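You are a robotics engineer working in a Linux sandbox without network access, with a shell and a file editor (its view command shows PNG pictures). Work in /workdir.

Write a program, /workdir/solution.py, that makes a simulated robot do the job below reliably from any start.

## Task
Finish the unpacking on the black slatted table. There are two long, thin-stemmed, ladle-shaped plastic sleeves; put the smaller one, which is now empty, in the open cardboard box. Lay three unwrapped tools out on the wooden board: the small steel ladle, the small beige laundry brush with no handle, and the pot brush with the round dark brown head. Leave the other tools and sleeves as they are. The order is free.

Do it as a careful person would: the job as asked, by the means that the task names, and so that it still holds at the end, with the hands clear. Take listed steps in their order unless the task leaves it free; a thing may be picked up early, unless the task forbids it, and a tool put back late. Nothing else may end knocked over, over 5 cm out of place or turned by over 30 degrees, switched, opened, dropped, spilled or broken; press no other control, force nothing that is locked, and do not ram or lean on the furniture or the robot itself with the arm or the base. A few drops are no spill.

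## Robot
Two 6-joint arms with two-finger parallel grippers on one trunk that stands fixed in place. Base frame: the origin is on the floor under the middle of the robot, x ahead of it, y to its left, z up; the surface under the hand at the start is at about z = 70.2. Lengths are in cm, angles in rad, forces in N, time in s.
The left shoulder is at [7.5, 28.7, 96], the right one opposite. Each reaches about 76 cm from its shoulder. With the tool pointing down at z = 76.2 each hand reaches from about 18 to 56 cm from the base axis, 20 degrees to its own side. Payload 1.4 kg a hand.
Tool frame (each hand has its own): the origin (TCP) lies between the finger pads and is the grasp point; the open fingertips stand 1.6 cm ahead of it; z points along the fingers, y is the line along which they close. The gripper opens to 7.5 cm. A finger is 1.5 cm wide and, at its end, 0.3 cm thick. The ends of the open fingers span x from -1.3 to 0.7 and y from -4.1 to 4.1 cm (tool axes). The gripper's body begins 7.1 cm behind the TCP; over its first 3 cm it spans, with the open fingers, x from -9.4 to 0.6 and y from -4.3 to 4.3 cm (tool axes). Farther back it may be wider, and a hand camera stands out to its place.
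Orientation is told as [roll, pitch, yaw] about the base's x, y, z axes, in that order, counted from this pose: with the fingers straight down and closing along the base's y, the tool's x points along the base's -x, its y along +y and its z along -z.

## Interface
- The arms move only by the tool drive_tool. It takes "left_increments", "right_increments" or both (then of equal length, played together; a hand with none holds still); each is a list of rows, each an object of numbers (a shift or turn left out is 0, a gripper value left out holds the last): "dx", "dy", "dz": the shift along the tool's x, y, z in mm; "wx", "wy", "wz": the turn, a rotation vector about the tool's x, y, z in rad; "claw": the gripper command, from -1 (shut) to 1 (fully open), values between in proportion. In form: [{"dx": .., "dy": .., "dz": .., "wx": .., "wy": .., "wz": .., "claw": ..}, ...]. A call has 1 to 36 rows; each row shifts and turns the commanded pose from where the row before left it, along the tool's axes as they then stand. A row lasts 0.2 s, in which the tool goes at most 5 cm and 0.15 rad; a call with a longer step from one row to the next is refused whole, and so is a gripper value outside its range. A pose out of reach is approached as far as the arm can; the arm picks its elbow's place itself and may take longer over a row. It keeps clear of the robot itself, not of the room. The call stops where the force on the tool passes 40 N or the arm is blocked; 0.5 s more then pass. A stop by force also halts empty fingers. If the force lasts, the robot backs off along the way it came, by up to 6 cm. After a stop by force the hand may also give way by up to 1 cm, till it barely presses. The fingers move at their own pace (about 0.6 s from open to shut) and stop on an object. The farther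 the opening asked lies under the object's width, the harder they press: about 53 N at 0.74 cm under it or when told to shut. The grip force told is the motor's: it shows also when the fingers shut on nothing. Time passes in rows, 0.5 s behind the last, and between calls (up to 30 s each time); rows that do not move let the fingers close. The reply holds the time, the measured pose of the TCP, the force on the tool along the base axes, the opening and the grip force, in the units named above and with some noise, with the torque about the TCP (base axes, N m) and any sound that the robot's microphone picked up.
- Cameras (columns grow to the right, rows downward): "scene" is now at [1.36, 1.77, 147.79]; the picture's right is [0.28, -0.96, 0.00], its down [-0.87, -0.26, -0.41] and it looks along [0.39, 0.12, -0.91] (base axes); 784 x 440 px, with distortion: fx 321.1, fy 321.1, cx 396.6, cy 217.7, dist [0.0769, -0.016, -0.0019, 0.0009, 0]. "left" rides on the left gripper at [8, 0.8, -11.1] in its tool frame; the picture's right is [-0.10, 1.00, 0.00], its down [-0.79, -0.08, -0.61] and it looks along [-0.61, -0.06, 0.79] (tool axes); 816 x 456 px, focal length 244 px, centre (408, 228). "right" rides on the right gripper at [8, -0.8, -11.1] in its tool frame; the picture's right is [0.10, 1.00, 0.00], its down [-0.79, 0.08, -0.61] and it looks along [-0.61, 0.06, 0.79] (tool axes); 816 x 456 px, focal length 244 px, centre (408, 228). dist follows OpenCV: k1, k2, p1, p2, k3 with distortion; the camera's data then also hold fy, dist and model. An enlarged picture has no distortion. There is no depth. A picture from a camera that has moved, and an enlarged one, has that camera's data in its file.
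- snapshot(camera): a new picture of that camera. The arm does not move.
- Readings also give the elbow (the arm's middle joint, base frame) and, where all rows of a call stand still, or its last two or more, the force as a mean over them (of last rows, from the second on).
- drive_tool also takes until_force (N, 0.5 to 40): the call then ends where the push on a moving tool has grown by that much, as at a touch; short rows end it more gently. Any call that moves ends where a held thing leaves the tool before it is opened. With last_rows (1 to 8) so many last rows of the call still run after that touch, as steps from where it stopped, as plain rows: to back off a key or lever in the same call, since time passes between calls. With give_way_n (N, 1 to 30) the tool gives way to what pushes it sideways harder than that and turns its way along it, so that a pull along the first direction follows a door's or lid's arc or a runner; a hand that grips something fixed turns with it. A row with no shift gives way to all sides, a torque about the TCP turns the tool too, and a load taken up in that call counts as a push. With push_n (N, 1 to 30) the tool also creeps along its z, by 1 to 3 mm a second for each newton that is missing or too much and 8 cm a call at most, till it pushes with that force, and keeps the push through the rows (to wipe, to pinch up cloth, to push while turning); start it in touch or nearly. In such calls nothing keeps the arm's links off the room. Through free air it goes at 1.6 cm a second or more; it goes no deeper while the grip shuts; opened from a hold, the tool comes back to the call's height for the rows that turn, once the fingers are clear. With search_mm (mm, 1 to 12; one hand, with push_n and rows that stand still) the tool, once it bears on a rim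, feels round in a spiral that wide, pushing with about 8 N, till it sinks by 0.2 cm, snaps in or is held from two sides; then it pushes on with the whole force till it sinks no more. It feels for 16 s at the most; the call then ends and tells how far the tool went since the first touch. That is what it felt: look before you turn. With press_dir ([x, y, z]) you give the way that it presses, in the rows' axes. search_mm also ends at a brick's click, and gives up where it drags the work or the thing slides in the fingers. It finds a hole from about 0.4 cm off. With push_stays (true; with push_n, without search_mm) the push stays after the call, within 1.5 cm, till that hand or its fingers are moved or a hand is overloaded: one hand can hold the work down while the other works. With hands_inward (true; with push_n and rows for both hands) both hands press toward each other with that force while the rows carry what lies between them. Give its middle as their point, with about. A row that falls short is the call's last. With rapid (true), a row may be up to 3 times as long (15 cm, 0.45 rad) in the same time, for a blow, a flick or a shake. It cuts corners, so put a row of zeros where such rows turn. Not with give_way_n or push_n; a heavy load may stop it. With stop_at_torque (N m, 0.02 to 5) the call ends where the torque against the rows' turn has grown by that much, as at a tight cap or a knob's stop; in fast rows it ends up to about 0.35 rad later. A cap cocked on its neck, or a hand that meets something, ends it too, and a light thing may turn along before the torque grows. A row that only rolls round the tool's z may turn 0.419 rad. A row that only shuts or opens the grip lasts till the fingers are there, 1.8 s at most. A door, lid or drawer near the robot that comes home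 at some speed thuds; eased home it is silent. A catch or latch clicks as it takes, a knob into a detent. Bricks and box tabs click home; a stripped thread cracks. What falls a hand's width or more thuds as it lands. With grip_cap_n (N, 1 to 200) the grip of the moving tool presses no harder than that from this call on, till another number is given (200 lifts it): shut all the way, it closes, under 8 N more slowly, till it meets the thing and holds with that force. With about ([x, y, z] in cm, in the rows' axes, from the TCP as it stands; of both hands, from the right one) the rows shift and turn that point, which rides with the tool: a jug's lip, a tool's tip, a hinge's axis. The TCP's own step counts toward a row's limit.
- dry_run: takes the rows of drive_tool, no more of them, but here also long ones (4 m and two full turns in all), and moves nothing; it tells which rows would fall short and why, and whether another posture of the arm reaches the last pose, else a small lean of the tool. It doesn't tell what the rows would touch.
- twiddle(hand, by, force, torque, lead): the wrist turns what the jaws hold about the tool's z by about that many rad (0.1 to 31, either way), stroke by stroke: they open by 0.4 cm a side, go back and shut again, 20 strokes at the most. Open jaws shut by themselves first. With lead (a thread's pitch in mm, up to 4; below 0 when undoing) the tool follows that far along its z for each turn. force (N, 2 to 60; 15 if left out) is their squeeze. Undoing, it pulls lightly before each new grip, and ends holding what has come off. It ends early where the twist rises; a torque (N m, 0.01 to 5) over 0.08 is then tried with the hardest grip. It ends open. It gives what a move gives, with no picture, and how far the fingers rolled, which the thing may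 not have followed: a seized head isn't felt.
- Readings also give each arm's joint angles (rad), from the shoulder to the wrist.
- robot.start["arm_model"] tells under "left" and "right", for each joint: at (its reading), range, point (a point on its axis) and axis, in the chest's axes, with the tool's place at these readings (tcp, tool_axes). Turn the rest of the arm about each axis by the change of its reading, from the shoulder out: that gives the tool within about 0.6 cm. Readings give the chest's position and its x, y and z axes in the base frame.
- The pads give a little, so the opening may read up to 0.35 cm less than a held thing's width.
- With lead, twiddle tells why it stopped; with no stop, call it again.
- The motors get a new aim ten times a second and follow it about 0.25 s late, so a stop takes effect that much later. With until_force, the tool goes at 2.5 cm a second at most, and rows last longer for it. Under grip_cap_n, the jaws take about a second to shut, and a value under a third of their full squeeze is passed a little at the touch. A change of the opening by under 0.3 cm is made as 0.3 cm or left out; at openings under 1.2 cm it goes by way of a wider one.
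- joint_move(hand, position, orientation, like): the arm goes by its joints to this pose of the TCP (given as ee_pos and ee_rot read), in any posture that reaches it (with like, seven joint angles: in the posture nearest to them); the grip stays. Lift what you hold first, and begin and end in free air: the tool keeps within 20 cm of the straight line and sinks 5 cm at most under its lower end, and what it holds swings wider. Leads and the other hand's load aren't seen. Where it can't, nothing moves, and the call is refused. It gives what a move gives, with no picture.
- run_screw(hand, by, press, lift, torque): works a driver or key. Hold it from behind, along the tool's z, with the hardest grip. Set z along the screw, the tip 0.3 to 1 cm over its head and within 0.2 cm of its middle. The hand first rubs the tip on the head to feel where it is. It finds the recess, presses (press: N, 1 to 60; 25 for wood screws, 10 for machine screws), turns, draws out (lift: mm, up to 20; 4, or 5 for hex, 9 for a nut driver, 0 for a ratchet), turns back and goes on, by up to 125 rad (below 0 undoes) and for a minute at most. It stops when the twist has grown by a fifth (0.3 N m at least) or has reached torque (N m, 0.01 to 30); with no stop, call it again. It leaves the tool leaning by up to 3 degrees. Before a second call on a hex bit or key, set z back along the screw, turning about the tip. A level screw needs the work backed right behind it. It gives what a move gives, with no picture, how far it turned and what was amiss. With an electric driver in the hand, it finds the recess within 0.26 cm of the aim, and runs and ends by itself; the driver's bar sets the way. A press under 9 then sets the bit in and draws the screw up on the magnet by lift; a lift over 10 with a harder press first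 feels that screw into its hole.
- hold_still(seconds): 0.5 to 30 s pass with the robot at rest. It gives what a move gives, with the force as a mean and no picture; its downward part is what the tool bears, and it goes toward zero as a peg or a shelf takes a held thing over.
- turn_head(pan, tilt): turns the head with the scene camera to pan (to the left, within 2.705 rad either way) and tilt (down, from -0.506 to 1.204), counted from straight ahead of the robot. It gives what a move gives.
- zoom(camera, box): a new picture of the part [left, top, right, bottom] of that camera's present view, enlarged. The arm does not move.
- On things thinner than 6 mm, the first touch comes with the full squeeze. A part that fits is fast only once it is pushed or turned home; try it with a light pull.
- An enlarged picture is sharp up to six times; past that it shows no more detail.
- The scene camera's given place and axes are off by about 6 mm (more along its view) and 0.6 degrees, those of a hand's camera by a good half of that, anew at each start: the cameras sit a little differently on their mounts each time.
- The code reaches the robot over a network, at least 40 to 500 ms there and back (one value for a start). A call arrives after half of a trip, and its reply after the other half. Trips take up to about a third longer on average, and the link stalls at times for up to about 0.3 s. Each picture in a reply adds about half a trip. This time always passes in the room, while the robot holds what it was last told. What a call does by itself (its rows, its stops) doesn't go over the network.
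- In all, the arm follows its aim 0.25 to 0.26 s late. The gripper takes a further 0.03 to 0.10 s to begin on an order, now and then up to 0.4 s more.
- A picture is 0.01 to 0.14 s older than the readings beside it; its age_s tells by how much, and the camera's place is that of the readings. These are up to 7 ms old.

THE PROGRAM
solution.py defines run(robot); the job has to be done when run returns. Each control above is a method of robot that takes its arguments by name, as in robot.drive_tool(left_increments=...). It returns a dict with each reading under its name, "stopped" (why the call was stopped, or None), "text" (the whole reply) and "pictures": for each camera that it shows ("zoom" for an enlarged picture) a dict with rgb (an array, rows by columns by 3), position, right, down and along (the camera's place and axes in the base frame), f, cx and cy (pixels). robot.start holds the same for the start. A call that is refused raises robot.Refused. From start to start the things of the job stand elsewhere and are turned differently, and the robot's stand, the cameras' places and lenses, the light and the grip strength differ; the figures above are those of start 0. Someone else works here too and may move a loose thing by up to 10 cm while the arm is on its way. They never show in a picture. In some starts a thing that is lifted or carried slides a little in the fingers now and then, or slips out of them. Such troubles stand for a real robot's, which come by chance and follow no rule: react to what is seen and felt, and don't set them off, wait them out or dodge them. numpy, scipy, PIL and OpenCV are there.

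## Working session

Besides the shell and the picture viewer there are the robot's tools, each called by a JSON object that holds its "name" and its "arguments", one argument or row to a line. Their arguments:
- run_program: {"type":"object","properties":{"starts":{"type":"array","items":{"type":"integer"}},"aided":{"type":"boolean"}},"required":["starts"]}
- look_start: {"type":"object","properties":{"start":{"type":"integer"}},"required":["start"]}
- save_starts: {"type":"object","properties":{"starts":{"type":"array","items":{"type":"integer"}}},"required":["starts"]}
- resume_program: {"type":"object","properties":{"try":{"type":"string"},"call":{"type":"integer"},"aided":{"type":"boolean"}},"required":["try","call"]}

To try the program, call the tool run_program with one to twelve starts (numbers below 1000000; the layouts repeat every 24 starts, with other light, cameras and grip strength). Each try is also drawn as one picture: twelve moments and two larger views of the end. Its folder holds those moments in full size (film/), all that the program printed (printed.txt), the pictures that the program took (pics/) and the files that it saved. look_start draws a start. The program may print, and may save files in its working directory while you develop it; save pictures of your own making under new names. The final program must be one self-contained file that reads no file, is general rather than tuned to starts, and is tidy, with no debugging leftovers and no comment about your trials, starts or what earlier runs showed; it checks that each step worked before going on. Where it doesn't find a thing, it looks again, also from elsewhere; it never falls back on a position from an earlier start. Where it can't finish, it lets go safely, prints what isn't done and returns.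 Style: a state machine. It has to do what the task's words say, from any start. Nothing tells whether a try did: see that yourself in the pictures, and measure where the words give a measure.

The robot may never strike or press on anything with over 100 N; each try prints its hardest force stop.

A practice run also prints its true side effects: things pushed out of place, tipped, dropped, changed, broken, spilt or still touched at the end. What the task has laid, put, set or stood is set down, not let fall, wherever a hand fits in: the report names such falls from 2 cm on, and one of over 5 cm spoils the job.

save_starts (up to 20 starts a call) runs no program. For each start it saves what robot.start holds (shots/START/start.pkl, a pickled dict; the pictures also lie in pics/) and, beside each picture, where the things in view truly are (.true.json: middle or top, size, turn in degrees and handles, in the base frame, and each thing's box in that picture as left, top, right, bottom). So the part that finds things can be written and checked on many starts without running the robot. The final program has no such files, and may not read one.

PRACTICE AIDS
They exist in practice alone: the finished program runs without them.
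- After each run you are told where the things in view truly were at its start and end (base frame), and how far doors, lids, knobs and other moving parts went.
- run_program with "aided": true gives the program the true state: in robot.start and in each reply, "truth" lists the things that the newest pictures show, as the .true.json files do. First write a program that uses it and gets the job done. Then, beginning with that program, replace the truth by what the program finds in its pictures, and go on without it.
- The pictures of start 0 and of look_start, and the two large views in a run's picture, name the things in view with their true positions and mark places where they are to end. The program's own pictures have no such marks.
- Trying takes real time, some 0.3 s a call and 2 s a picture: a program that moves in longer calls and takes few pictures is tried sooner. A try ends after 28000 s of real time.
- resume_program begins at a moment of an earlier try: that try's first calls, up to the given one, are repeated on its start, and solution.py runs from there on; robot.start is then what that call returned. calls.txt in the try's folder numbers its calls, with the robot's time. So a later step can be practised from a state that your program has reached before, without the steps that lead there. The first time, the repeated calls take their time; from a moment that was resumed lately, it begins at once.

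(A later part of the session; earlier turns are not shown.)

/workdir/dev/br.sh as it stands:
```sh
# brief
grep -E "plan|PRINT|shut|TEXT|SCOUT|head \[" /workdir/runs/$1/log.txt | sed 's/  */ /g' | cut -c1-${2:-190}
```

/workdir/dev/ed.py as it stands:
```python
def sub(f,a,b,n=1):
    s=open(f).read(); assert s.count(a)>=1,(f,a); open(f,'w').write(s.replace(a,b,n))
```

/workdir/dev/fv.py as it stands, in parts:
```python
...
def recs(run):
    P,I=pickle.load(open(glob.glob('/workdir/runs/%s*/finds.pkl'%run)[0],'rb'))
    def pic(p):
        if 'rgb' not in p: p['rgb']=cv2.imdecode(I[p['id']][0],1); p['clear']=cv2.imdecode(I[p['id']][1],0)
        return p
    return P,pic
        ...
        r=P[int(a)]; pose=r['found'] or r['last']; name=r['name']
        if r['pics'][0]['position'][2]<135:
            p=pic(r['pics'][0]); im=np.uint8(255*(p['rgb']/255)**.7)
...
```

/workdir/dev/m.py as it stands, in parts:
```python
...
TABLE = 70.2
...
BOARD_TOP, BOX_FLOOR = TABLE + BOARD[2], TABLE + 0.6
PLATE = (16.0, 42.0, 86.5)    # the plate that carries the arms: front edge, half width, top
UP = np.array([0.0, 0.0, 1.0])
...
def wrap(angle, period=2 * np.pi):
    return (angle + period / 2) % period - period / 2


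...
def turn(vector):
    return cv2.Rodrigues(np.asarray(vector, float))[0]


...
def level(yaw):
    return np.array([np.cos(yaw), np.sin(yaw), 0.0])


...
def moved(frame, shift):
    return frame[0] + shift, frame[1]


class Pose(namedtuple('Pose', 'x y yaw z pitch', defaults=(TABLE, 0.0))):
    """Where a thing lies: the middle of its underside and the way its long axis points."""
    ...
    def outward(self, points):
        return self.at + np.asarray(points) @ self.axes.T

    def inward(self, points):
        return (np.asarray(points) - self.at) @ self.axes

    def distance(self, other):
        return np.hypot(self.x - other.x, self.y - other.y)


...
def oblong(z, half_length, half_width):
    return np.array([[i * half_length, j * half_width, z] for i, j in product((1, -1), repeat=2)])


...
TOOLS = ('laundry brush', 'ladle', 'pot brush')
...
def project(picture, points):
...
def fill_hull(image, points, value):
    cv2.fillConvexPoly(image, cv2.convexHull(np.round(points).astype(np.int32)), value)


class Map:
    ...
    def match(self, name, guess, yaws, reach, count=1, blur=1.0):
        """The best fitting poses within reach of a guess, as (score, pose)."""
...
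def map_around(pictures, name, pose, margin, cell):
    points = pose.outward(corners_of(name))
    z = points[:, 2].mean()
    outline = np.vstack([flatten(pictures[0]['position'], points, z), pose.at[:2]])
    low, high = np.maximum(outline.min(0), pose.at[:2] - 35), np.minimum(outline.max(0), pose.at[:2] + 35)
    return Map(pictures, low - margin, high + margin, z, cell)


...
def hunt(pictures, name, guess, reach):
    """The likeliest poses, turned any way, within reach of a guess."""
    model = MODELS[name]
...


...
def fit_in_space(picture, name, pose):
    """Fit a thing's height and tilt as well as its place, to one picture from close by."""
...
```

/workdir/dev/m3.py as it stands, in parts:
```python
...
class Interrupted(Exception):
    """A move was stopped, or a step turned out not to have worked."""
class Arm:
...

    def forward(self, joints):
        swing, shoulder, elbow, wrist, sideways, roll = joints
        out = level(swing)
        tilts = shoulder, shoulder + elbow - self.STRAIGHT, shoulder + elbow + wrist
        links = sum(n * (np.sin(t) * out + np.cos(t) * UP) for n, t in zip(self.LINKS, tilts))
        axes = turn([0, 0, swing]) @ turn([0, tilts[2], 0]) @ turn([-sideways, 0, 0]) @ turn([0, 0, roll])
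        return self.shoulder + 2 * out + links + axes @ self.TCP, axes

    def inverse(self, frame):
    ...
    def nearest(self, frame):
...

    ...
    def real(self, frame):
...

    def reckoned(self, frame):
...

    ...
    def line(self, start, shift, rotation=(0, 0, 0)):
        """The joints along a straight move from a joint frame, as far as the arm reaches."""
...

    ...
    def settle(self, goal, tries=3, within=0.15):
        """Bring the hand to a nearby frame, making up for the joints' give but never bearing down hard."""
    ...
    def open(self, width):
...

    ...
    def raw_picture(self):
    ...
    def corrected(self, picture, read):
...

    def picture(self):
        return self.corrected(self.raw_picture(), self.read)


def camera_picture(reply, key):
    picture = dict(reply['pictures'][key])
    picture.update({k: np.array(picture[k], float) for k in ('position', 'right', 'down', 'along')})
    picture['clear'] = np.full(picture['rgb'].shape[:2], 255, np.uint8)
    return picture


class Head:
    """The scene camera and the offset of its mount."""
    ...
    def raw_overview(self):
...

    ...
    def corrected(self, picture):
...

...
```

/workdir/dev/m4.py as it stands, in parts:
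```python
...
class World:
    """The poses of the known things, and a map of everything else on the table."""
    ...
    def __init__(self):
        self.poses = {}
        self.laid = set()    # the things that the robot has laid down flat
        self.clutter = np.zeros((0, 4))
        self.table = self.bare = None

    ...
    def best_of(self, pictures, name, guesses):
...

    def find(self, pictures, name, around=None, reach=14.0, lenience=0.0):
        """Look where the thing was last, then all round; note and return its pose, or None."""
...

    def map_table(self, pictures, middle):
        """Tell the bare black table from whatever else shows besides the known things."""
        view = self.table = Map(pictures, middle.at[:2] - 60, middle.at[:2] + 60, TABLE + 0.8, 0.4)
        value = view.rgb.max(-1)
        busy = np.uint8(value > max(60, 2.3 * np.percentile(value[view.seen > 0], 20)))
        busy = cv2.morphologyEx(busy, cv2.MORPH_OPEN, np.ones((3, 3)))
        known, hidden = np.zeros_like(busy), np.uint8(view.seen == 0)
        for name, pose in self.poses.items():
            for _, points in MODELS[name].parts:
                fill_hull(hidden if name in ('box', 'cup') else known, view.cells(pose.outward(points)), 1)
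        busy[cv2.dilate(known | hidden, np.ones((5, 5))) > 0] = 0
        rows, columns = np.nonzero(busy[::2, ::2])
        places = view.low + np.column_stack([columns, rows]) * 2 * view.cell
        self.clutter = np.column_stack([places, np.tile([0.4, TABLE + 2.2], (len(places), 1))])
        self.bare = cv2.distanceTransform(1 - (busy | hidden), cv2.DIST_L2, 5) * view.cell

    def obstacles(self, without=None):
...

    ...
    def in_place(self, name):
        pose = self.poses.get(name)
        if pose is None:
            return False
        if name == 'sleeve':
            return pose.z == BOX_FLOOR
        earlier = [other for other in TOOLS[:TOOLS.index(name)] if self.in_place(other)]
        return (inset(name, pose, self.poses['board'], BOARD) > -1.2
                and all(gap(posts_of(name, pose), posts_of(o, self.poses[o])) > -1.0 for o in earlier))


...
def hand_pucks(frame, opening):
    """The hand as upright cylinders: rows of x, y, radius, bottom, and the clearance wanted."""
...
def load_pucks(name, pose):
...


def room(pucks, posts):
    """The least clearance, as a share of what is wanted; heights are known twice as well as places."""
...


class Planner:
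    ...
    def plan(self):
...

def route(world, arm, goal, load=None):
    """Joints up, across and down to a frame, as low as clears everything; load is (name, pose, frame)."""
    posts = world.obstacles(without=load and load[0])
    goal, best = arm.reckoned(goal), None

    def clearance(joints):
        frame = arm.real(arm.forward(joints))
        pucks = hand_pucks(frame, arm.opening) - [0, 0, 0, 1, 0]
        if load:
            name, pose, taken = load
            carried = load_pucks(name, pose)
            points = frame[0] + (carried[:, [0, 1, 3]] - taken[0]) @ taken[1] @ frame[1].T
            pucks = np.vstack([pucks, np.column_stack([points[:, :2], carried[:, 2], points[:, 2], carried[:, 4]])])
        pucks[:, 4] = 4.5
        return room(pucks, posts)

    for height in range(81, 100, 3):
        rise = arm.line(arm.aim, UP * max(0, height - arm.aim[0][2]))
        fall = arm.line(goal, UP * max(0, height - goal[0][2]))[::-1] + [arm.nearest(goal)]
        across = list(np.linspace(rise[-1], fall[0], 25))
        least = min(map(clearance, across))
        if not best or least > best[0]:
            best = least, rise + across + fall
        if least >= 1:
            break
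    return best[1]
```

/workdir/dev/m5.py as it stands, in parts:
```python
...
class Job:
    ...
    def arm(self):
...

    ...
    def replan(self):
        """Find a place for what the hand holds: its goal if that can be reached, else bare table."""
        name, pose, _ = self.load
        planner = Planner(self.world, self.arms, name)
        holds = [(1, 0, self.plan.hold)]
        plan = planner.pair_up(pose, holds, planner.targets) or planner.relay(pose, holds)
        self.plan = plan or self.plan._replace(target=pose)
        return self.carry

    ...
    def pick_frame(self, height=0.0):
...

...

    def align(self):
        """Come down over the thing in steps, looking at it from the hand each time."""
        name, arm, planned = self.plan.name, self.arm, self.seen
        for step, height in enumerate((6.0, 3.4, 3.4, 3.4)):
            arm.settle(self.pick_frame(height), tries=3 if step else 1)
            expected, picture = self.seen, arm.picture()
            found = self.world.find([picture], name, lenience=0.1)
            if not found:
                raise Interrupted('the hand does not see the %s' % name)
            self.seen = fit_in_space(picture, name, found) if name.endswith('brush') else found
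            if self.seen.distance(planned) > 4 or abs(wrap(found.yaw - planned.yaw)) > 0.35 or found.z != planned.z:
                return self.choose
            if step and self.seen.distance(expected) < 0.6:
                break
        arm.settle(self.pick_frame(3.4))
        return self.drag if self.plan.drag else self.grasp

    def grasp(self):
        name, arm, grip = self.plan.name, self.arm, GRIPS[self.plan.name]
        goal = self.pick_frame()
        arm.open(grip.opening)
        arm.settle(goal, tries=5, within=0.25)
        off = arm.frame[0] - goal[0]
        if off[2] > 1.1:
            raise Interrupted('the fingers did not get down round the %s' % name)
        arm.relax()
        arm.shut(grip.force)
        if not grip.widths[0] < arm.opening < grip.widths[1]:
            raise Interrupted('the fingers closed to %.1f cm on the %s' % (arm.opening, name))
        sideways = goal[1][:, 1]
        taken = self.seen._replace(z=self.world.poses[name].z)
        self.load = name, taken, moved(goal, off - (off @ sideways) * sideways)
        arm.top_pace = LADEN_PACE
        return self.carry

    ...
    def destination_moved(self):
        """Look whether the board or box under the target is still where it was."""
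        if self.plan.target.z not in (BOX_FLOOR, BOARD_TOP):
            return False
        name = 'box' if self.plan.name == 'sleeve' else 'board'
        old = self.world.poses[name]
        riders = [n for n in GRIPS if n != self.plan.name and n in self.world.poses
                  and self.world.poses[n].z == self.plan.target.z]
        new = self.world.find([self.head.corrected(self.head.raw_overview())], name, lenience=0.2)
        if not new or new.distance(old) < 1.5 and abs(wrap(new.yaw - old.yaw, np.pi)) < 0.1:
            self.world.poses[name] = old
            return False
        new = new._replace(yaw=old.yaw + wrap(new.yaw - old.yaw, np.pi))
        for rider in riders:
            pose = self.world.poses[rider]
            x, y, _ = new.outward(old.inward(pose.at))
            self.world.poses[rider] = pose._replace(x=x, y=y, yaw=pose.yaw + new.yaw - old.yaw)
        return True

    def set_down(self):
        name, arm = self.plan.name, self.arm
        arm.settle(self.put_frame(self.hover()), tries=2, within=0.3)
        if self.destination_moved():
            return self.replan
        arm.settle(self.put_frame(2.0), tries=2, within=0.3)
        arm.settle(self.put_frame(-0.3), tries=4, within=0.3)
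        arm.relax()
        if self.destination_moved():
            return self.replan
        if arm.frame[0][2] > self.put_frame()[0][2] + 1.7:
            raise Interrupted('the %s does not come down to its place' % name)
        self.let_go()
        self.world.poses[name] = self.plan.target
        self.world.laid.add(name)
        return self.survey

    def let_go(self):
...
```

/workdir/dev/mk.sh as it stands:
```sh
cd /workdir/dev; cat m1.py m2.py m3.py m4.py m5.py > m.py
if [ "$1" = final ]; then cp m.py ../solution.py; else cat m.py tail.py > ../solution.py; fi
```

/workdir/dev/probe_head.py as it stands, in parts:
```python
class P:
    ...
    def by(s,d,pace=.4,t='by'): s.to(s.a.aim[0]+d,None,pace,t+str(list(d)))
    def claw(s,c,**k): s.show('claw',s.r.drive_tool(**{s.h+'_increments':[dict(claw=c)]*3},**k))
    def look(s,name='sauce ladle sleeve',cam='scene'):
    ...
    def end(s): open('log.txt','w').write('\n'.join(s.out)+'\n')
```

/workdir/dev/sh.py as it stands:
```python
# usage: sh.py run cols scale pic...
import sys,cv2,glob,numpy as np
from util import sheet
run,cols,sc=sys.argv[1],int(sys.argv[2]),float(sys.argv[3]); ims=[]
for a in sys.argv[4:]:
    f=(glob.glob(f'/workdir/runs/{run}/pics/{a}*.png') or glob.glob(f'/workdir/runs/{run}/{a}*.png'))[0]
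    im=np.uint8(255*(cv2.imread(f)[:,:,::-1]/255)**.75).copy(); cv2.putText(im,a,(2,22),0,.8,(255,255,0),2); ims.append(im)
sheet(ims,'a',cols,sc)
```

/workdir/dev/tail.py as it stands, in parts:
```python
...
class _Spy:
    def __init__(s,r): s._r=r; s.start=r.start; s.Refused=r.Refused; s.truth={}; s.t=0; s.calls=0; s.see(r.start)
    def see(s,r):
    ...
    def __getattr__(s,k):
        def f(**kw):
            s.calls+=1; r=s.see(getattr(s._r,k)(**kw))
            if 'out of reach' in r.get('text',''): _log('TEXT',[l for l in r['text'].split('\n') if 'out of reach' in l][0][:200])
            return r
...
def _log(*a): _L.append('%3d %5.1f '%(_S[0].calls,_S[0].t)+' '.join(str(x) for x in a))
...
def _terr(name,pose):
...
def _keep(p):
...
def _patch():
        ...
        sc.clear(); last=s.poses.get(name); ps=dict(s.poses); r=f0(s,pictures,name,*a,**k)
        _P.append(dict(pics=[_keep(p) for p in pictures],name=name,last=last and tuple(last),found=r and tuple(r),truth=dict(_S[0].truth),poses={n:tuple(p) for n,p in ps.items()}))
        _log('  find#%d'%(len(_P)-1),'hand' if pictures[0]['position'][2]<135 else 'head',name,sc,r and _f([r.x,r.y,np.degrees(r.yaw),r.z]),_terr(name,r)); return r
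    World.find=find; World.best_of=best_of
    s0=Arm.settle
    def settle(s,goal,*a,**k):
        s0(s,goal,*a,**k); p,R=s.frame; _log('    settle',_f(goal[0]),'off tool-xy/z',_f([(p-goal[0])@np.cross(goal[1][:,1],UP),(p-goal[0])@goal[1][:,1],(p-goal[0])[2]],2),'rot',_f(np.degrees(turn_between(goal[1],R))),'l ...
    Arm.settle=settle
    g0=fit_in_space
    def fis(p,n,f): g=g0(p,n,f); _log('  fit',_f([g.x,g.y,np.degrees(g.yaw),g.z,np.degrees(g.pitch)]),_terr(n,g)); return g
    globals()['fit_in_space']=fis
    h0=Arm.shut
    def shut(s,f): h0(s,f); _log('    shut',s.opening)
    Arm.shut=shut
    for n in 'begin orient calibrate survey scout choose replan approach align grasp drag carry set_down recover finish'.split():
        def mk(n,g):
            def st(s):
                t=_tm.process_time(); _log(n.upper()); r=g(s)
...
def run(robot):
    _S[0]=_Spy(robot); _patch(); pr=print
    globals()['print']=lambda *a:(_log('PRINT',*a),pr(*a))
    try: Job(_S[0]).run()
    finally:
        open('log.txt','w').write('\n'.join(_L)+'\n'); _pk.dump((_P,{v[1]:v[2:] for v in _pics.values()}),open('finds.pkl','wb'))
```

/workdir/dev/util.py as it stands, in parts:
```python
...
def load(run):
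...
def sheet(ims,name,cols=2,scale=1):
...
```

View /workdir/runs/027_start3/film.png

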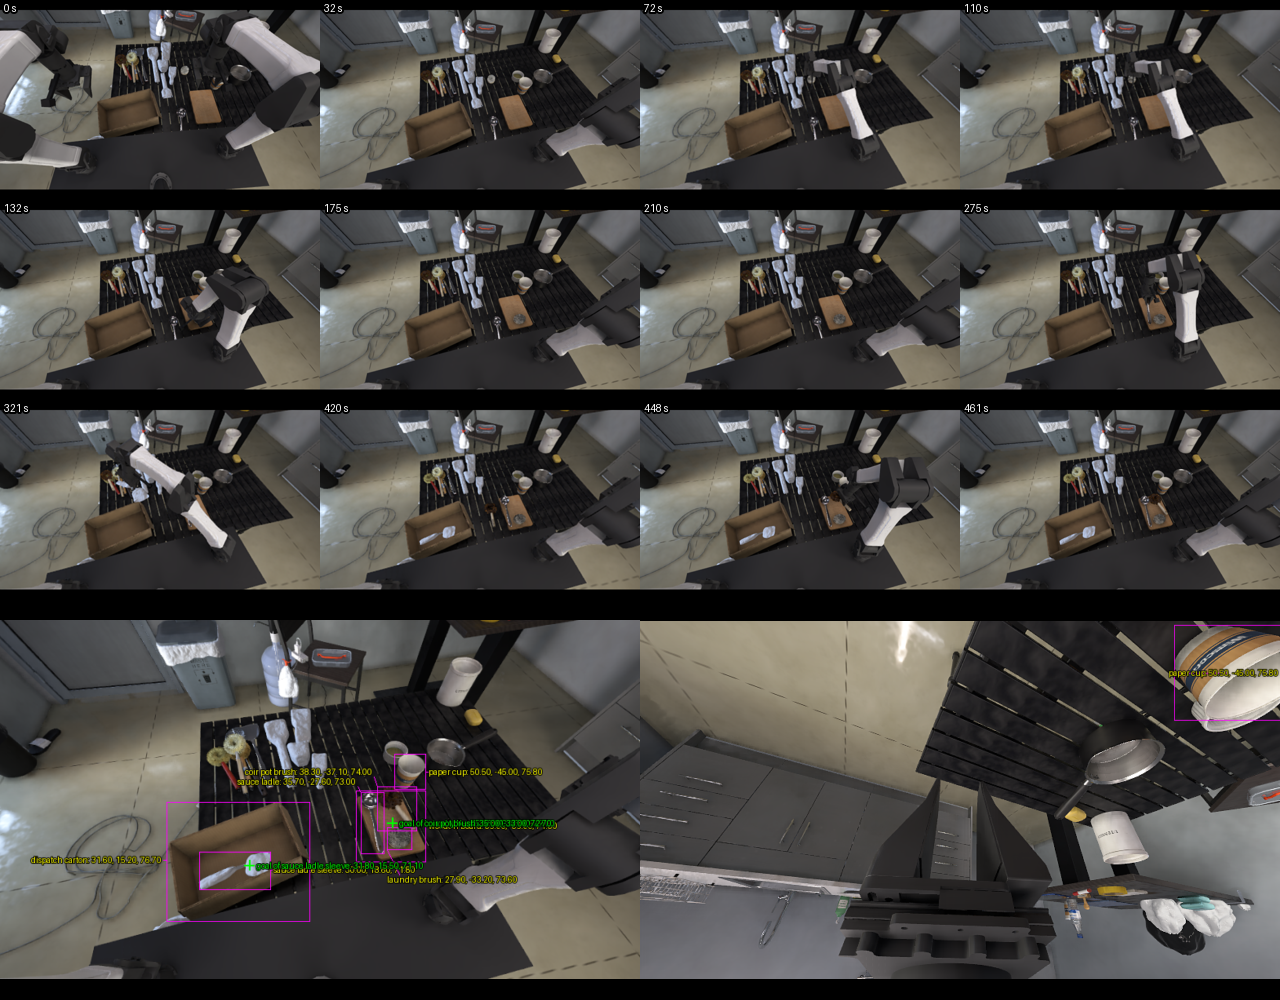

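```bash
cd /workdir/dev && python3 fv.py 027_start5 12 13 19 21 && cp ../pics/a.png ../pics/b.png && ls ../runs/027_start5/pics | grep -v json | head -30 | tr '\n' ' ' && python3 - <<'EOF'
from fv import *
P,pic=recs('027_start5')
print(P[13]['truth']['laundry brush']); print(P[21]['truth']['laundry brush'])
p=pic(P[21]['pics'][0]); q=pic(P[19]['pics'][2]); q2=pic(P[19]['pics'][3])
sheet([np.uint8(255*(i['rgb']/255)**.7) for i in (p,q)],'a',2)
EOF
```

```text
000_left.png 000_right.png 000_scene.png 005_scene.png 010_left.png 015_right.png 018_scene.png 019_zoom.png 020_zoom.png 021_scene.png 022_zoom.png 023_zoom.png 024_zoom.png 025_zoom.png 031_right.png 035_right.png 054_scene.png 055_zoom.png 056_zoom.png 057_zoom.png 058_zoom.png 064_right.png 069_scene.png 070_zoom.png 071_zoom.png 072_zoom.png 073_zoom.png 078_right.png 083_scene.png 084_zoom.png {'name': 'laundry brush', 'centre': [67.9, -30.1, 71.4], 'size': [8.0, 6.4, 2.4], 'yaw': -179.0, 'tilt': 0, 'foot_top_z': [70.2, 72.6]}
{'name': 'laundry brush', 'centre': [68.3, -35.6, 73.3], 'size': [8.0, 6.4, 2.4], 'yaw': -166.0, 'tilt': 101, 'foot_top_z': [69.5, 77.1]}
```

View /workdir/pics/b.png

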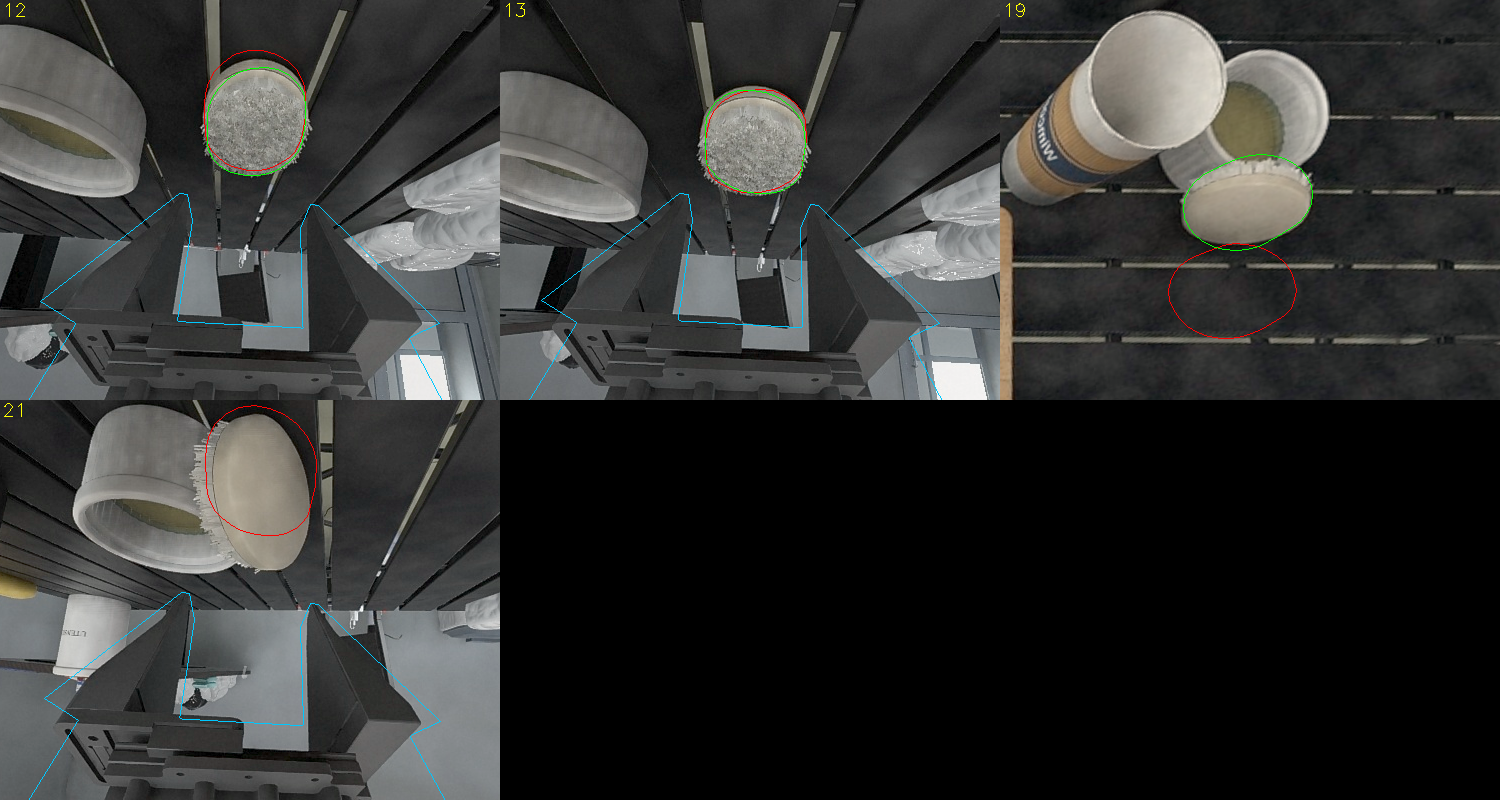

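```bash
cd /workdir/dev && python3 - <<'EOF'
from fv import *
import json
ims=[]
for k in ('022','101','128','135','167','181','236','247'):
    f=f'/workdir/runs/027_start4/pics/{k}_scene'
    j=json.load(open(f+'.json')); 
    if k=='022': print(j)
    p={**j,'rgb':cv2.imread(f+'.png')[:,:,::-1].copy()}
    p.update({a:np.array(p[a],float) for a in('position','right','down','along')})
    im=cv2.resize(np.uint8(255*(p['rgb']/255)**.7),None,fx=1.5,fy=1.5)
    for c,y,col in(((37.3,12.5),2,(0,255,0)),((32.7,11.7),0,(255,0,0))):
        q=project(p,Pose(*c,np.radians(y)).outward(oblong(13,15.5,9.5)))*1.5
        cv2.polylines(im,[cv2.convexHull(np.int32(q))],True,col,1)
    im=im[220:580,280:660].copy(); cv2.putText(im,k,(2,16),0,.6,(255,255,0)); ims.append(im)
sheet(ims,'a',4)
EOF
```

```text
{'position': [2.68, -1.28, 148.6], 'right': [-0.1724, -0.985, 0.0], 'down': [-0.8293, 0.1452, -0.5397], 'along': [0.5316, -0.0931, -0.8419], 'f': 323.6, 'cx': 396.6, 'cy': 217.7, 'fy': 323.6, 'dist': [0.0769, -0.016, -0.0019, 0.0009, 0], 'model': 'radial', 'age_s': 0.023}
```

View /workdir/pics/a.png

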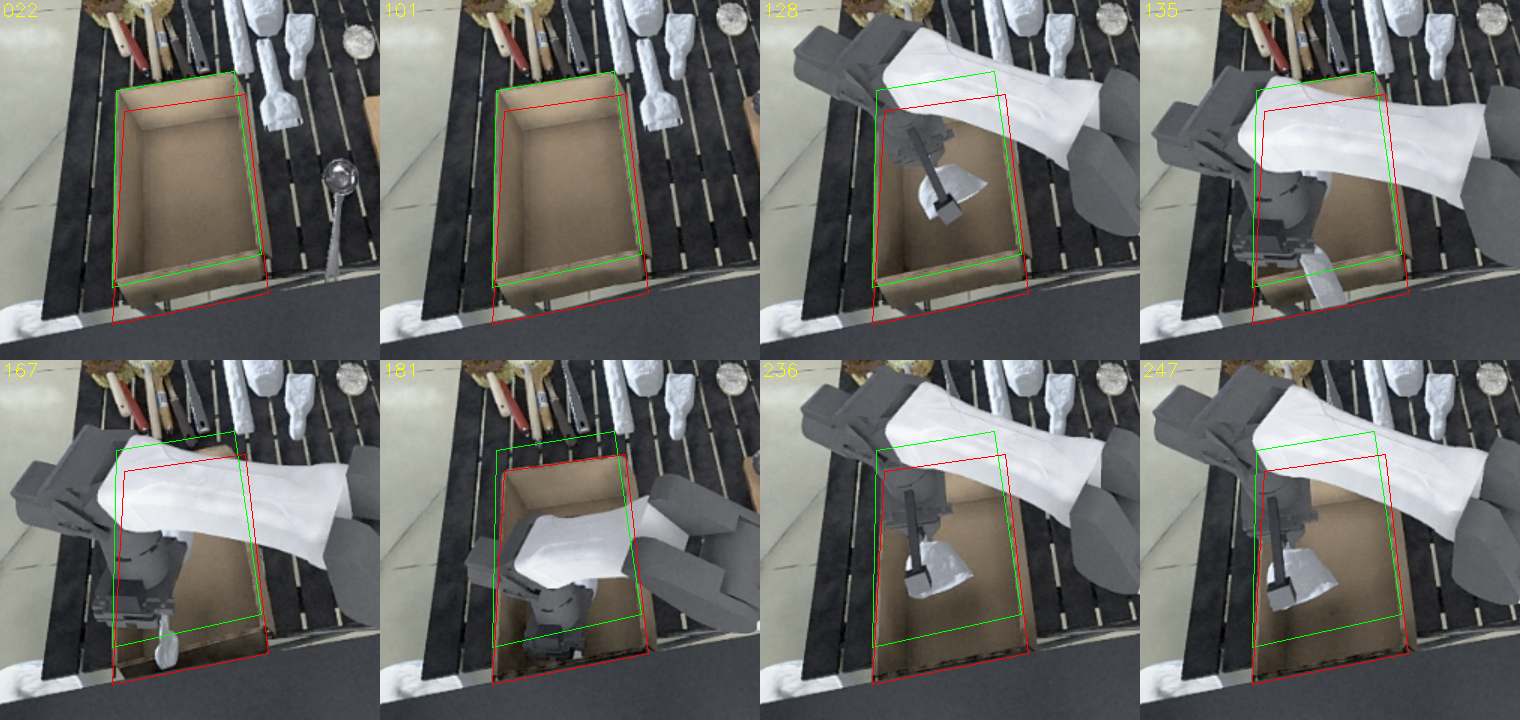

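```bash
cd /workdir/dev && cat > e3.py <<'EOF'
from ed import sub
# arm masking
sub('m3.py','''    def forward(self, joints):
        swing, shoulder, elbow, wrist, sideways, roll = joints
        out = level(swing)
        tilts = shoulder, shoulder + elbow - self.STRAIGHT, shoulder + elbow + wrist
        links = sum(n * (np.sin(t) * out + np.cos(t) * UP) for n, t in zip(self.LINKS, tilts))
        axes = turn([0, 0, swing]) @ turn([0, tilts[2], 0]) @ turn([-sideways, 0, 0]) @ turn([0, 0, roll])
        return self.shoulder + 2 * out + links + axes @ self.TCP, axes
''','''    def knuckles(self, joints):
        """The places of the shoulder, the elbow and the wrist's two joints."""
        out = level(joints[0])
        tilts = np.cumsum(joints[1:4]) - [0, self.STRAIGHT, 0]
        links = [n * (np.sin(t) * out + np.cos(t) * UP) for n, t in zip(self.LINKS, tilts)]
        return np.cumsum([self.shoulder + 2 * out] + links, axis=0)

    def forward(self, joints):
        swing, shoulder, elbow, wrist, sideways, roll = joints
        axes = (turn([0, 0, swing]) @ turn([0, shoulder + elbow + wrist, 0])
                @ turn([-sideways, 0, 0]) @ turn([0, 0, roll]))
        return self.knuckles(joints)[-1] + axes @ self.TCP, axes
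''')
sub('m3.py','''    def picture(self):
        return self.corrected(self.raw_picture(), self.read)
''','''    def picture(self):
        return self.corrected(self.raw_picture(), self.read)

    def blot_out(self, picture):
        """Mark where this arm stands in the way in a picture from the head."""
        position, axes = self.frame
        hand = position + np.array([[-4, 0, -9], [-0.5, 0, 0], [8, 0, -11]]) @ axes.T
        points = np.vstack([self.knuckles(self.nearest(self.read)), hand])
        cube = np.array(list(product((-1, 1), repeat=3)))
        for a, b, half in ((0, 1, 4.5), (1, 2, 4.5), (2, 3, 4.2), (3, 4, 4.5), (4, 5, 3.2), (4, 6, 1.5)):
            fill_hull(picture['clear'], project(picture, np.vstack(points[[a, b], None] + half * cube)), 0)
''')
sub('m4.py','''    def map_table(self''','''    def has_moved(self, pictures, name):
        """Whether a thing, though partly hidden, fits clearly better elsewhere; if so, note where."""
        old = self.poses[name]
        stays, _ = map_around(pictures, name, old, 5, 0.4).match(name, old, [old.yaw], 1.0)[0]
        score, new = self.best_of(pictures, name, hunt(pictures, name, old, 12)[:2])
        if score < max(stays + 0.12, 0.4) or new.distance(old) < 1.5:
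            return False
        self.poses[name] = new = new._replace(yaw=old.yaw + wrap(new.yaw - old.yaw, np.pi))
        for rider, pose in self.poses.items():
            if pose.z == (BOARD_TOP if name == 'board' else BOX_FLOOR):
                x, y, _ = new.outward(old.inward(pose.at))
                self.poses[rider] = pose._replace(x=x, y=y, yaw=pose.yaw + new.yaw - old.yaw)
        return True

    def map_table(self''')
s=open('m5.py').read()
a=s.index("        name = 'box' if self.plan.name == 'sleeve' else 'board'\n"); b=s.index("    def set_down(self)")
s=s[:a]+'''        picture = self.head.corrected(self.head.raw_overview())
        self.arm.blot_out(picture)
        return self.world.has_moved([picture], 'box' if self.plan.name == 'sleeve' else 'board')

'''+s[b:]
a=s.index("    def align(self)"); b=s.index("    def grasp(self)")
s=s[:a]+'''    def look_closely(self):
        """Find the thing in the hand's picture; the brushes are bulky enough to show their height too."""
        name, picture = self.plan.name, self.arm.picture()
        found = self.world.find([picture], name, lenience=0.12)
        if not found:
            raise Interrupted('the hand does not see the %s' % name)
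        if name == 'laundry brush':    # it looks nearly round from here
            found = found._replace(yaw=self.seen.yaw)
        self.seen = fit_in_space(picture, name, found) if name.endswith('brush') else found
        self.world.poses[name] = self.seen._replace(z=found.z, pitch=found.pitch)

    def align(self):
        """Come down over the thing in steps, looking at it from the hand each time."""
        planned = self.seen
        for step, height in enumerate((6.0, 3.4, 3.4, 3.4)):
            expected = self.seen
            self.arm.settle(self.pick_frame(height), tries=3 if step else 1)
            self.look_closely()
            found = self.world.poses[self.plan.name]
            if found.distance(planned) > 4 or abs(wrap(found.yaw - planned.yaw)) > 0.4 or found.z != planned.z:
                return self.choose
            if step and self.seen.distance(expected) < 0.6:
                break
        self.arm.settle(self.pick_frame(3.4))
        return self.drag if self.plan.drag else self.grasp

'''+s[b:]
open('m5.py','w').write(s)
sub('m5.py',"""        name, pose, _ = self.load
        planner =""","""        name, pose, _ = self.load
        self.tries[name] += 1
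        if self.tries[name] > self.TRIES + 2:
            return self.finish
        planner =""")
# route
s=open('m4.py').read()
s=s[:s.index("def route(")]+'''def route(world, arm, goal, load=None):
    """Joints up, across and down to a frame, as low as clears everything; load is (name, pose, frame)."""
    posts = world.obstacles(without=load and load[0])
    goal, best = arm.reckoned(goal), None

    def carried(frame):
        name, pose, taken = load
        pucks = load_pucks(name, pose)
        pucks[:, [0, 1, 3]] = frame[0] + (pucks[:, [0, 1, 3]] - taken[0]) @ taken[1] @ frame[1].T
        return pucks

    def clearance(joints):
        frame = arm.real(arm.forward(joints))
        pucks = np.vstack([hand_pucks(frame, arm.opening) - [0, 0, 0, 1, 0]] + ([carried(frame)] if load else []))
        pucks[:, 4] = 4.5
        return room(pucks, posts)

    start, lead = arm.aim, []
    if load and start[0][2] < PLATE[2] and (way_out := out_from_under_plate(carried(arm.real(start)))).any():
        lifted = moved(start, UP * max(0, TABLE + 7 - start[0][2]))
        lead = arm.line(start, lifted[0] - start[0]) + arm.line(lifted, way_out)
        start = moved(lifted, way_out)
    for height in range(78, 101, 2):
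        rise = arm.line(start, UP * max(0, height - start[0][2]))
        fall = arm.line(goal, UP * max(0, height - goal[0][2]))[::-1] + [arm.nearest(goal)]
        across = list(np.linspace(rise[-1], fall[0], 25))
        least = min(map(clearance, across))
        if not best or least > best[0]:
            best = least, lead + rise + across + fall
        if least >= 1:
            break
    return best[1]
'''
s=s.replace("def route(",'''def out_from_under_plate(pucks):
    """The shortest level shift that takes the pucks clear of the plate that carries the arms."""
    depths = np.add(PLATE[:2], 3) + pucks[:, 2:3] - abs(pucks[:, :2])
    ahead, aside = depths[(depths > 0).all(1)].max(0, initial=0)
    return np.array([ahead, 0, 0] if ahead <= aside else [0, aside * np.sign(pucks[0, 1]), 0])


def route(''')
open('m4.py','w').write(s)
sub('tail.py',"            s.calls+=1; r=","            if s.t>1100 or _tm.time()-s.t0>2400: raise RuntimeError('watchdog')\n            s.calls+=1; r=")
sub('tail.py',"s.calls=0; s.see(r.start)","s.calls=0; s.t0=_tm.time(); s.see(r.start)")
sub('tail.py',"    g0=fit_in_space\n","""    m0=World.has_moved
    def hm(s,pictures,name):
        sc.clear(); last=s.poses[name]; st=map_around(pictures,name,last,5,.4).match(name,last,[last.yaw],1.)[0][0]; r=m0(s,pictures,name); n=s.poses[name]
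        _P.append(dict(pics=[_keep(p) for p in pictures],name=name,last=tuple(last),found=tuple(n),truth=dict(_S[0].truth),poses={}))
        _log('  moved#%d'%(len(_P)-1),name,'stays %.2f'%st,sc,'MOVED' if r else '',_terr(name,n)); return r
    World.has_moved=hm
    g0=fit_in_space
""")
sub('tail.py',"        open('log.txt'","        _log('real %.0f s'%(_tm.time()-_S[0].t0)); open('log.txt'")
EOF
python3 e3.py && sh mk.sh && python3 -c "import m" && echo ok; cat probe_head.py; python3 --version; sed -i 's/PRINT|shut/PRINT|MOVED|real|shut/' br.sh
```

```text
ok

class P:
    def __init__(s,robot,hand='right'):
        s.r=robot; s.h=hand; s.a=Arm(robot,hand); s.a.shift=np.zeros(3); s.out=[]; s.T={}; s.show('start',robot.start)
    def show(s,t,r):
        a=s.a; a.note(r); j,sp=a.inverse(a.read); q=np.array(r[s.h+'_joint angles'])[[0,1,3,4,5,6]]; q[4]=np.pi/2-q[4]
        s.out.append(' '.join(map(str,(r['time'],t,np.round(a.read[0],1),'off',np.round(a.read[0]-a.aim[0],1),'F',r[s.h+'_force'],'lag',np.round((a.inverse(a.aim)[0]-q)*1000).astype(int),'sp %.1f'%sp,'op',a.opening,r[s.h+'_finger_force'],(r['stopped'] or '')[:17]))))
        if r['stopped']: a.aim=a.read
    def to(s,p,R=None,pace=1.5,t='to'):
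        a=s.a; R=a.aim[1] if R is None else R; p=np.array(p,float); w=turn_between(a.aim[1],R); n=min(36,int(max(np.linalg.norm(p-a.aim[0]),30*np.linalg.norm(w))/pace)+1); rows=[]; p0,R0=a.aim
        for k in range(1,n+1):
            g=p0+(p-p0)*k/n,R0@turn(w*k/n)
            rows.append(dict(zip(('dx','dy','dz','wx','wy','wz'),map(float,[*a.aim[1].T@(g[0]-a.aim[0])*10,*turn_between(a.aim[1],g[1])])))); a.aim=g
        s.show(t,s.r.drive_tool(**{s.h+'_increments':rows}))
    def by(s,d,pace=.4,t='by'): s.to(s.a.aim[0]+d,None,pace,t+str(list(d)))
    def claw(s,c,**k): s.show('claw',s.r.drive_tool(**{s.h+'_increments':[dict(claw=c)]*3},**k))
    def look(s,name='sauce ladle sleeve',cam='scene'):
        r=s.r.snapshot(camera=cam)
        for t in r.get('truth',[]):
            if t['name']==name: s.out.append('   TRUE '+' '.join(str(v) for k,v in t.items() if k not in('name','size')))
    def end(s): open('log.txt','w').write('\n'.join(s.out)+'\n')
Python 3.13.15
```

```bash
cd /workdir/dev && sed -n 35,41p ../runs/027_start5/calls.txt && cat m.py probe_head.py > ../solution.py && cat >> ../solution.py <<'EOF'

def run(robot):
    p=P(robot)
    try:
        p.look('laundry brush','right'); p.claw(-1,grip_cap_n=25); p.look('laundry brush','right')
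        for k in range(5):
            p.by([0,0,2],pace=1.0); p.look('laundry brush','right')
        p.by([-10,8,0],pace=1.5); p.look('laundry brush','right')
        p.by([-10,0,0],pace=1.5); p.look('laundry brush','right')
    finally: p.end()
EOF
```

```text
35 77.6 s drive_tool
36 78.3 s drive_tool
37 79.0 s drive_tool
38 81.0 s drive_tool
39 85.3 s drive_tool
40 86.5 s drive_tool
41 87.6 s drive_tool
```

{"name": "resume_program", "arguments": {
  "try": "027_start5",
  "call": 37,
  "aided": true
}}

```text
start 5: the program ran to its end; ended at 92 s after 17 calls; force stops 0; side effects: laundry brush beige was dropped, not set down; laundry brush was let fall 9 cm into its place; picture: runs/028_start5/film.png
truly, at the start (base frame, cm): sauce ladle sleeve middle [59.9, -3.5, 70.9]; dispatch carton middle [38.2, 21.4, 76.7], turned 79.0 degrees; sauce ladle middle [33.1, -9.5, 70.8], turned 19.0 degrees; wooden board middle [40.0, -28.0, 71.3], turned 0.0 degrees; laundry brush middle [67.9, -30.1, 71.4], turned -179.0 degrees; coir pot brush middle [77.7, 27.1, 74.6], turned 16.0 degrees; paper cup middle [55.5, -40.0, 75.8], turned -90.0 degrees
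truly, at the end (base frame, cm): sauce ladle sleeve middle [59.9, -3.5, 70.9]; dispatch carton middle [38.2, 21.4, 76.7], turned 79.0 degrees; sauce ladle middle [33.1, -9.5, 70.8], turned 19.0 degrees; wooden board middle [40.0, -28.0, 71.3], turned 0.0 degrees; laundry brush middle [67.4, -31.4, 71.4], turned -172.0 degrees; coir pot brush middle [77.7, 27.1, 74.6], turned 16.0 degrees; paper cup middle [55.5, -40.0, 75.8], turned -90.0 degrees; oil dish middle [68.5, -41.5, 72.5], turned -90.0 degrees; flat brush sleeve middle [67.8, -10.0, 71.0]; burnt milk pan middle [62.0, -65.0, 75.1], turned -80.0 degrees; laundry brush sleeve middle [77.3, -3.9, 71.8]; ladle sleeve middle [79.9, 2.7, 71.1]; shoe brush sleeve middle [92.8, -7.7, 71.4]
```

```bash
cd /workdir/runs/028_start5 && cat log.txt | cut -c1-170; cd /workdir/dev; ls ../runs/028_start5/pics | grep png | tr '\n' ' '; python3 sh.py 028_start5 3 0.6 $(ls ../runs/028_start5/pics | grep "right.png" | sed 's/.png//' | sed -n 2,7p)
```

```text
79.0 start [ 68.  -29.9  72.7] off [0. 0. 0.] F [7.9, -0.6, -3.0] lag [-1  0  0 -1 -1  0] sp 1.9 op 7.49 0.0 
   TRUE [67.9, -30.1, 71.4] -179.0 0 [70.2, 72.6]
81.1 claw [ 68.  -29.9  72.7] off [-0.1  0.   0. ] F [2.5, -0.4, 0.5] lag [  1   5 -13   8  -1   0] sp 2.0 op 6.24 24.0 
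   TRUE [67.9, -29.9, 71.4] -180.0 0 [70.2, 72.6]
82.3 by[0, 0, 2] [ 67.9 -29.9  74.4] off [-0.1  0.  -0.4] F [5.7, 0.0, -2.9] lag [ -1   0 -15  14  -1   0] sp 2.0 op 6.24 24.1 
   TRUE [67.9, -29.9, 73.0] -180.0 0 [71.8, 74.2]
83.5 by[0, 0, 2] [ 67.8 -29.9  76.2] off [-0.2 -0.  -0.5] F [4.1, 0.3, -2.4] lag [  1   2 -23  18  -1   2] sp 2.0 op 6.24 24.2 
   TRUE [67.7, -29.9, 74.8] -180.0 0 [73.7, 76.0]
84.8 by[0, 0, 2] [ 67.6 -29.9  77.9] off [-0.5  0.  -0.8] F [0.2, -0.1, -2.9] lag [ -1   2 -32  17  -1   0] sp 1.9 op 6.24 24.7 
   TRUE [67.5, -29.9, 76.5] -180.0 1 [75.3, 77.8]
86.0 by[0, 0, 2] [ 67.6 -29.9  79.9] off [-0.4  0.  -0.8] F [0.0, 0.8, -2.5] lag [  1   5 -40  23  -1   2] sp 1.7 op 6.24 24.2 
   TRUE [67.6, -29.9, 78.5] -180.0 0 [77.3, 79.7]
88.7 by[0, 0, 2] [ 67.8 -29.9  82.6] off [-0.2 -0.  -0.1] F [-8.3, -0.1, -1.2] lag [  1   9 -20   6   1  -2] sp 1.3 op 2.44 0.2 stopped in row 3 
   TRUE [67.4, -31.4, 71.4] -172.0 180 [70.2, 72.6]
90.1 by[-10, 8, 0] [ 67.2 -29.8  81.7] off [ 9.4 -7.9 -0.9] F [0.4, 0.3, 0.5] lag [ 168 -456  832 -405  -98  139] sp 1.5 op 0.0 21.0 stopped in row 1 
   TRUE [67.4, -31.4, 71.4] -172.0 180 [70.2, 72.6]
92.2 by[-10, 0, 0] [ 57.3 -29.8  81.1] off [ 0.   0.1 -0.6] F [6.6, -1.0, -1.3] lag [ -2 -20  14  -6   1  -2] sp 11.1 op 0.0 21.4 
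   TRUE [67.4, -31.4, 71.4] -172.0 180 [70.2, 72.6]
048_right.png 050_right.png 052_right.png 055_right.png 057_right.png 059_right.png 062_right.png 064_right.png 066_right.png 
```

View /workdir/pics/a.png

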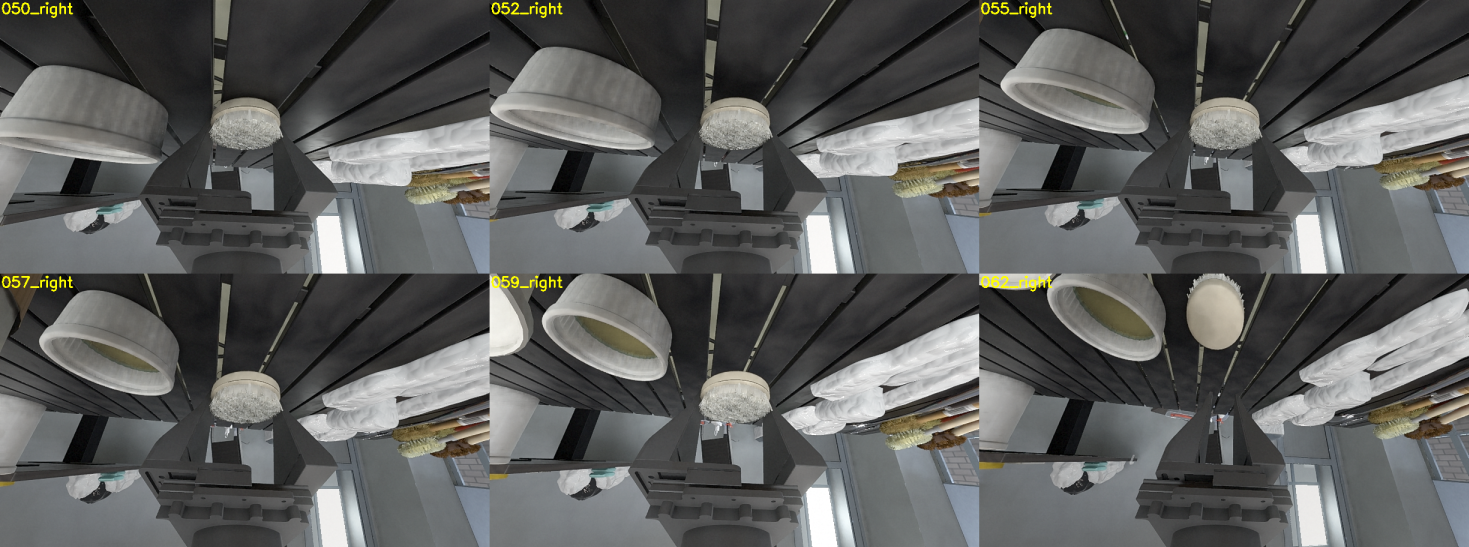

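```bash
cd /workdir/dev && cat > e4.py <<'EOF'
from ed import sub
sub('m4.py',"""        if pose is None:
            return False
        if name == 'sleeve':""","""        if pose is None or name in self.fallen:
            return False
        if name == 'sleeve':""")
sub('m4.py',"""        self.clutter = np.zeros((0, 4))
""","""        self.fallen = set()  # the tools that have slipped from the hand and are yet to be laid down
        self.clutter = np.zeros((0, 4))
""")
sub('m5.py',"""        self.world.laid.add(name)
""","""        self.world.laid.add(name)
        self.world.fallen.discard(name)
""")
sub('m5.py',"""                return self.replan
        if self.plan:
""","""                return self.replan
            self.world.fallen |= {self.plan.name} & set(TOOLS)
        if self.plan:
""")
EOF
python3 e4.py && sh mk.sh && python3 -c "import m"
```

```text
(no output)
```

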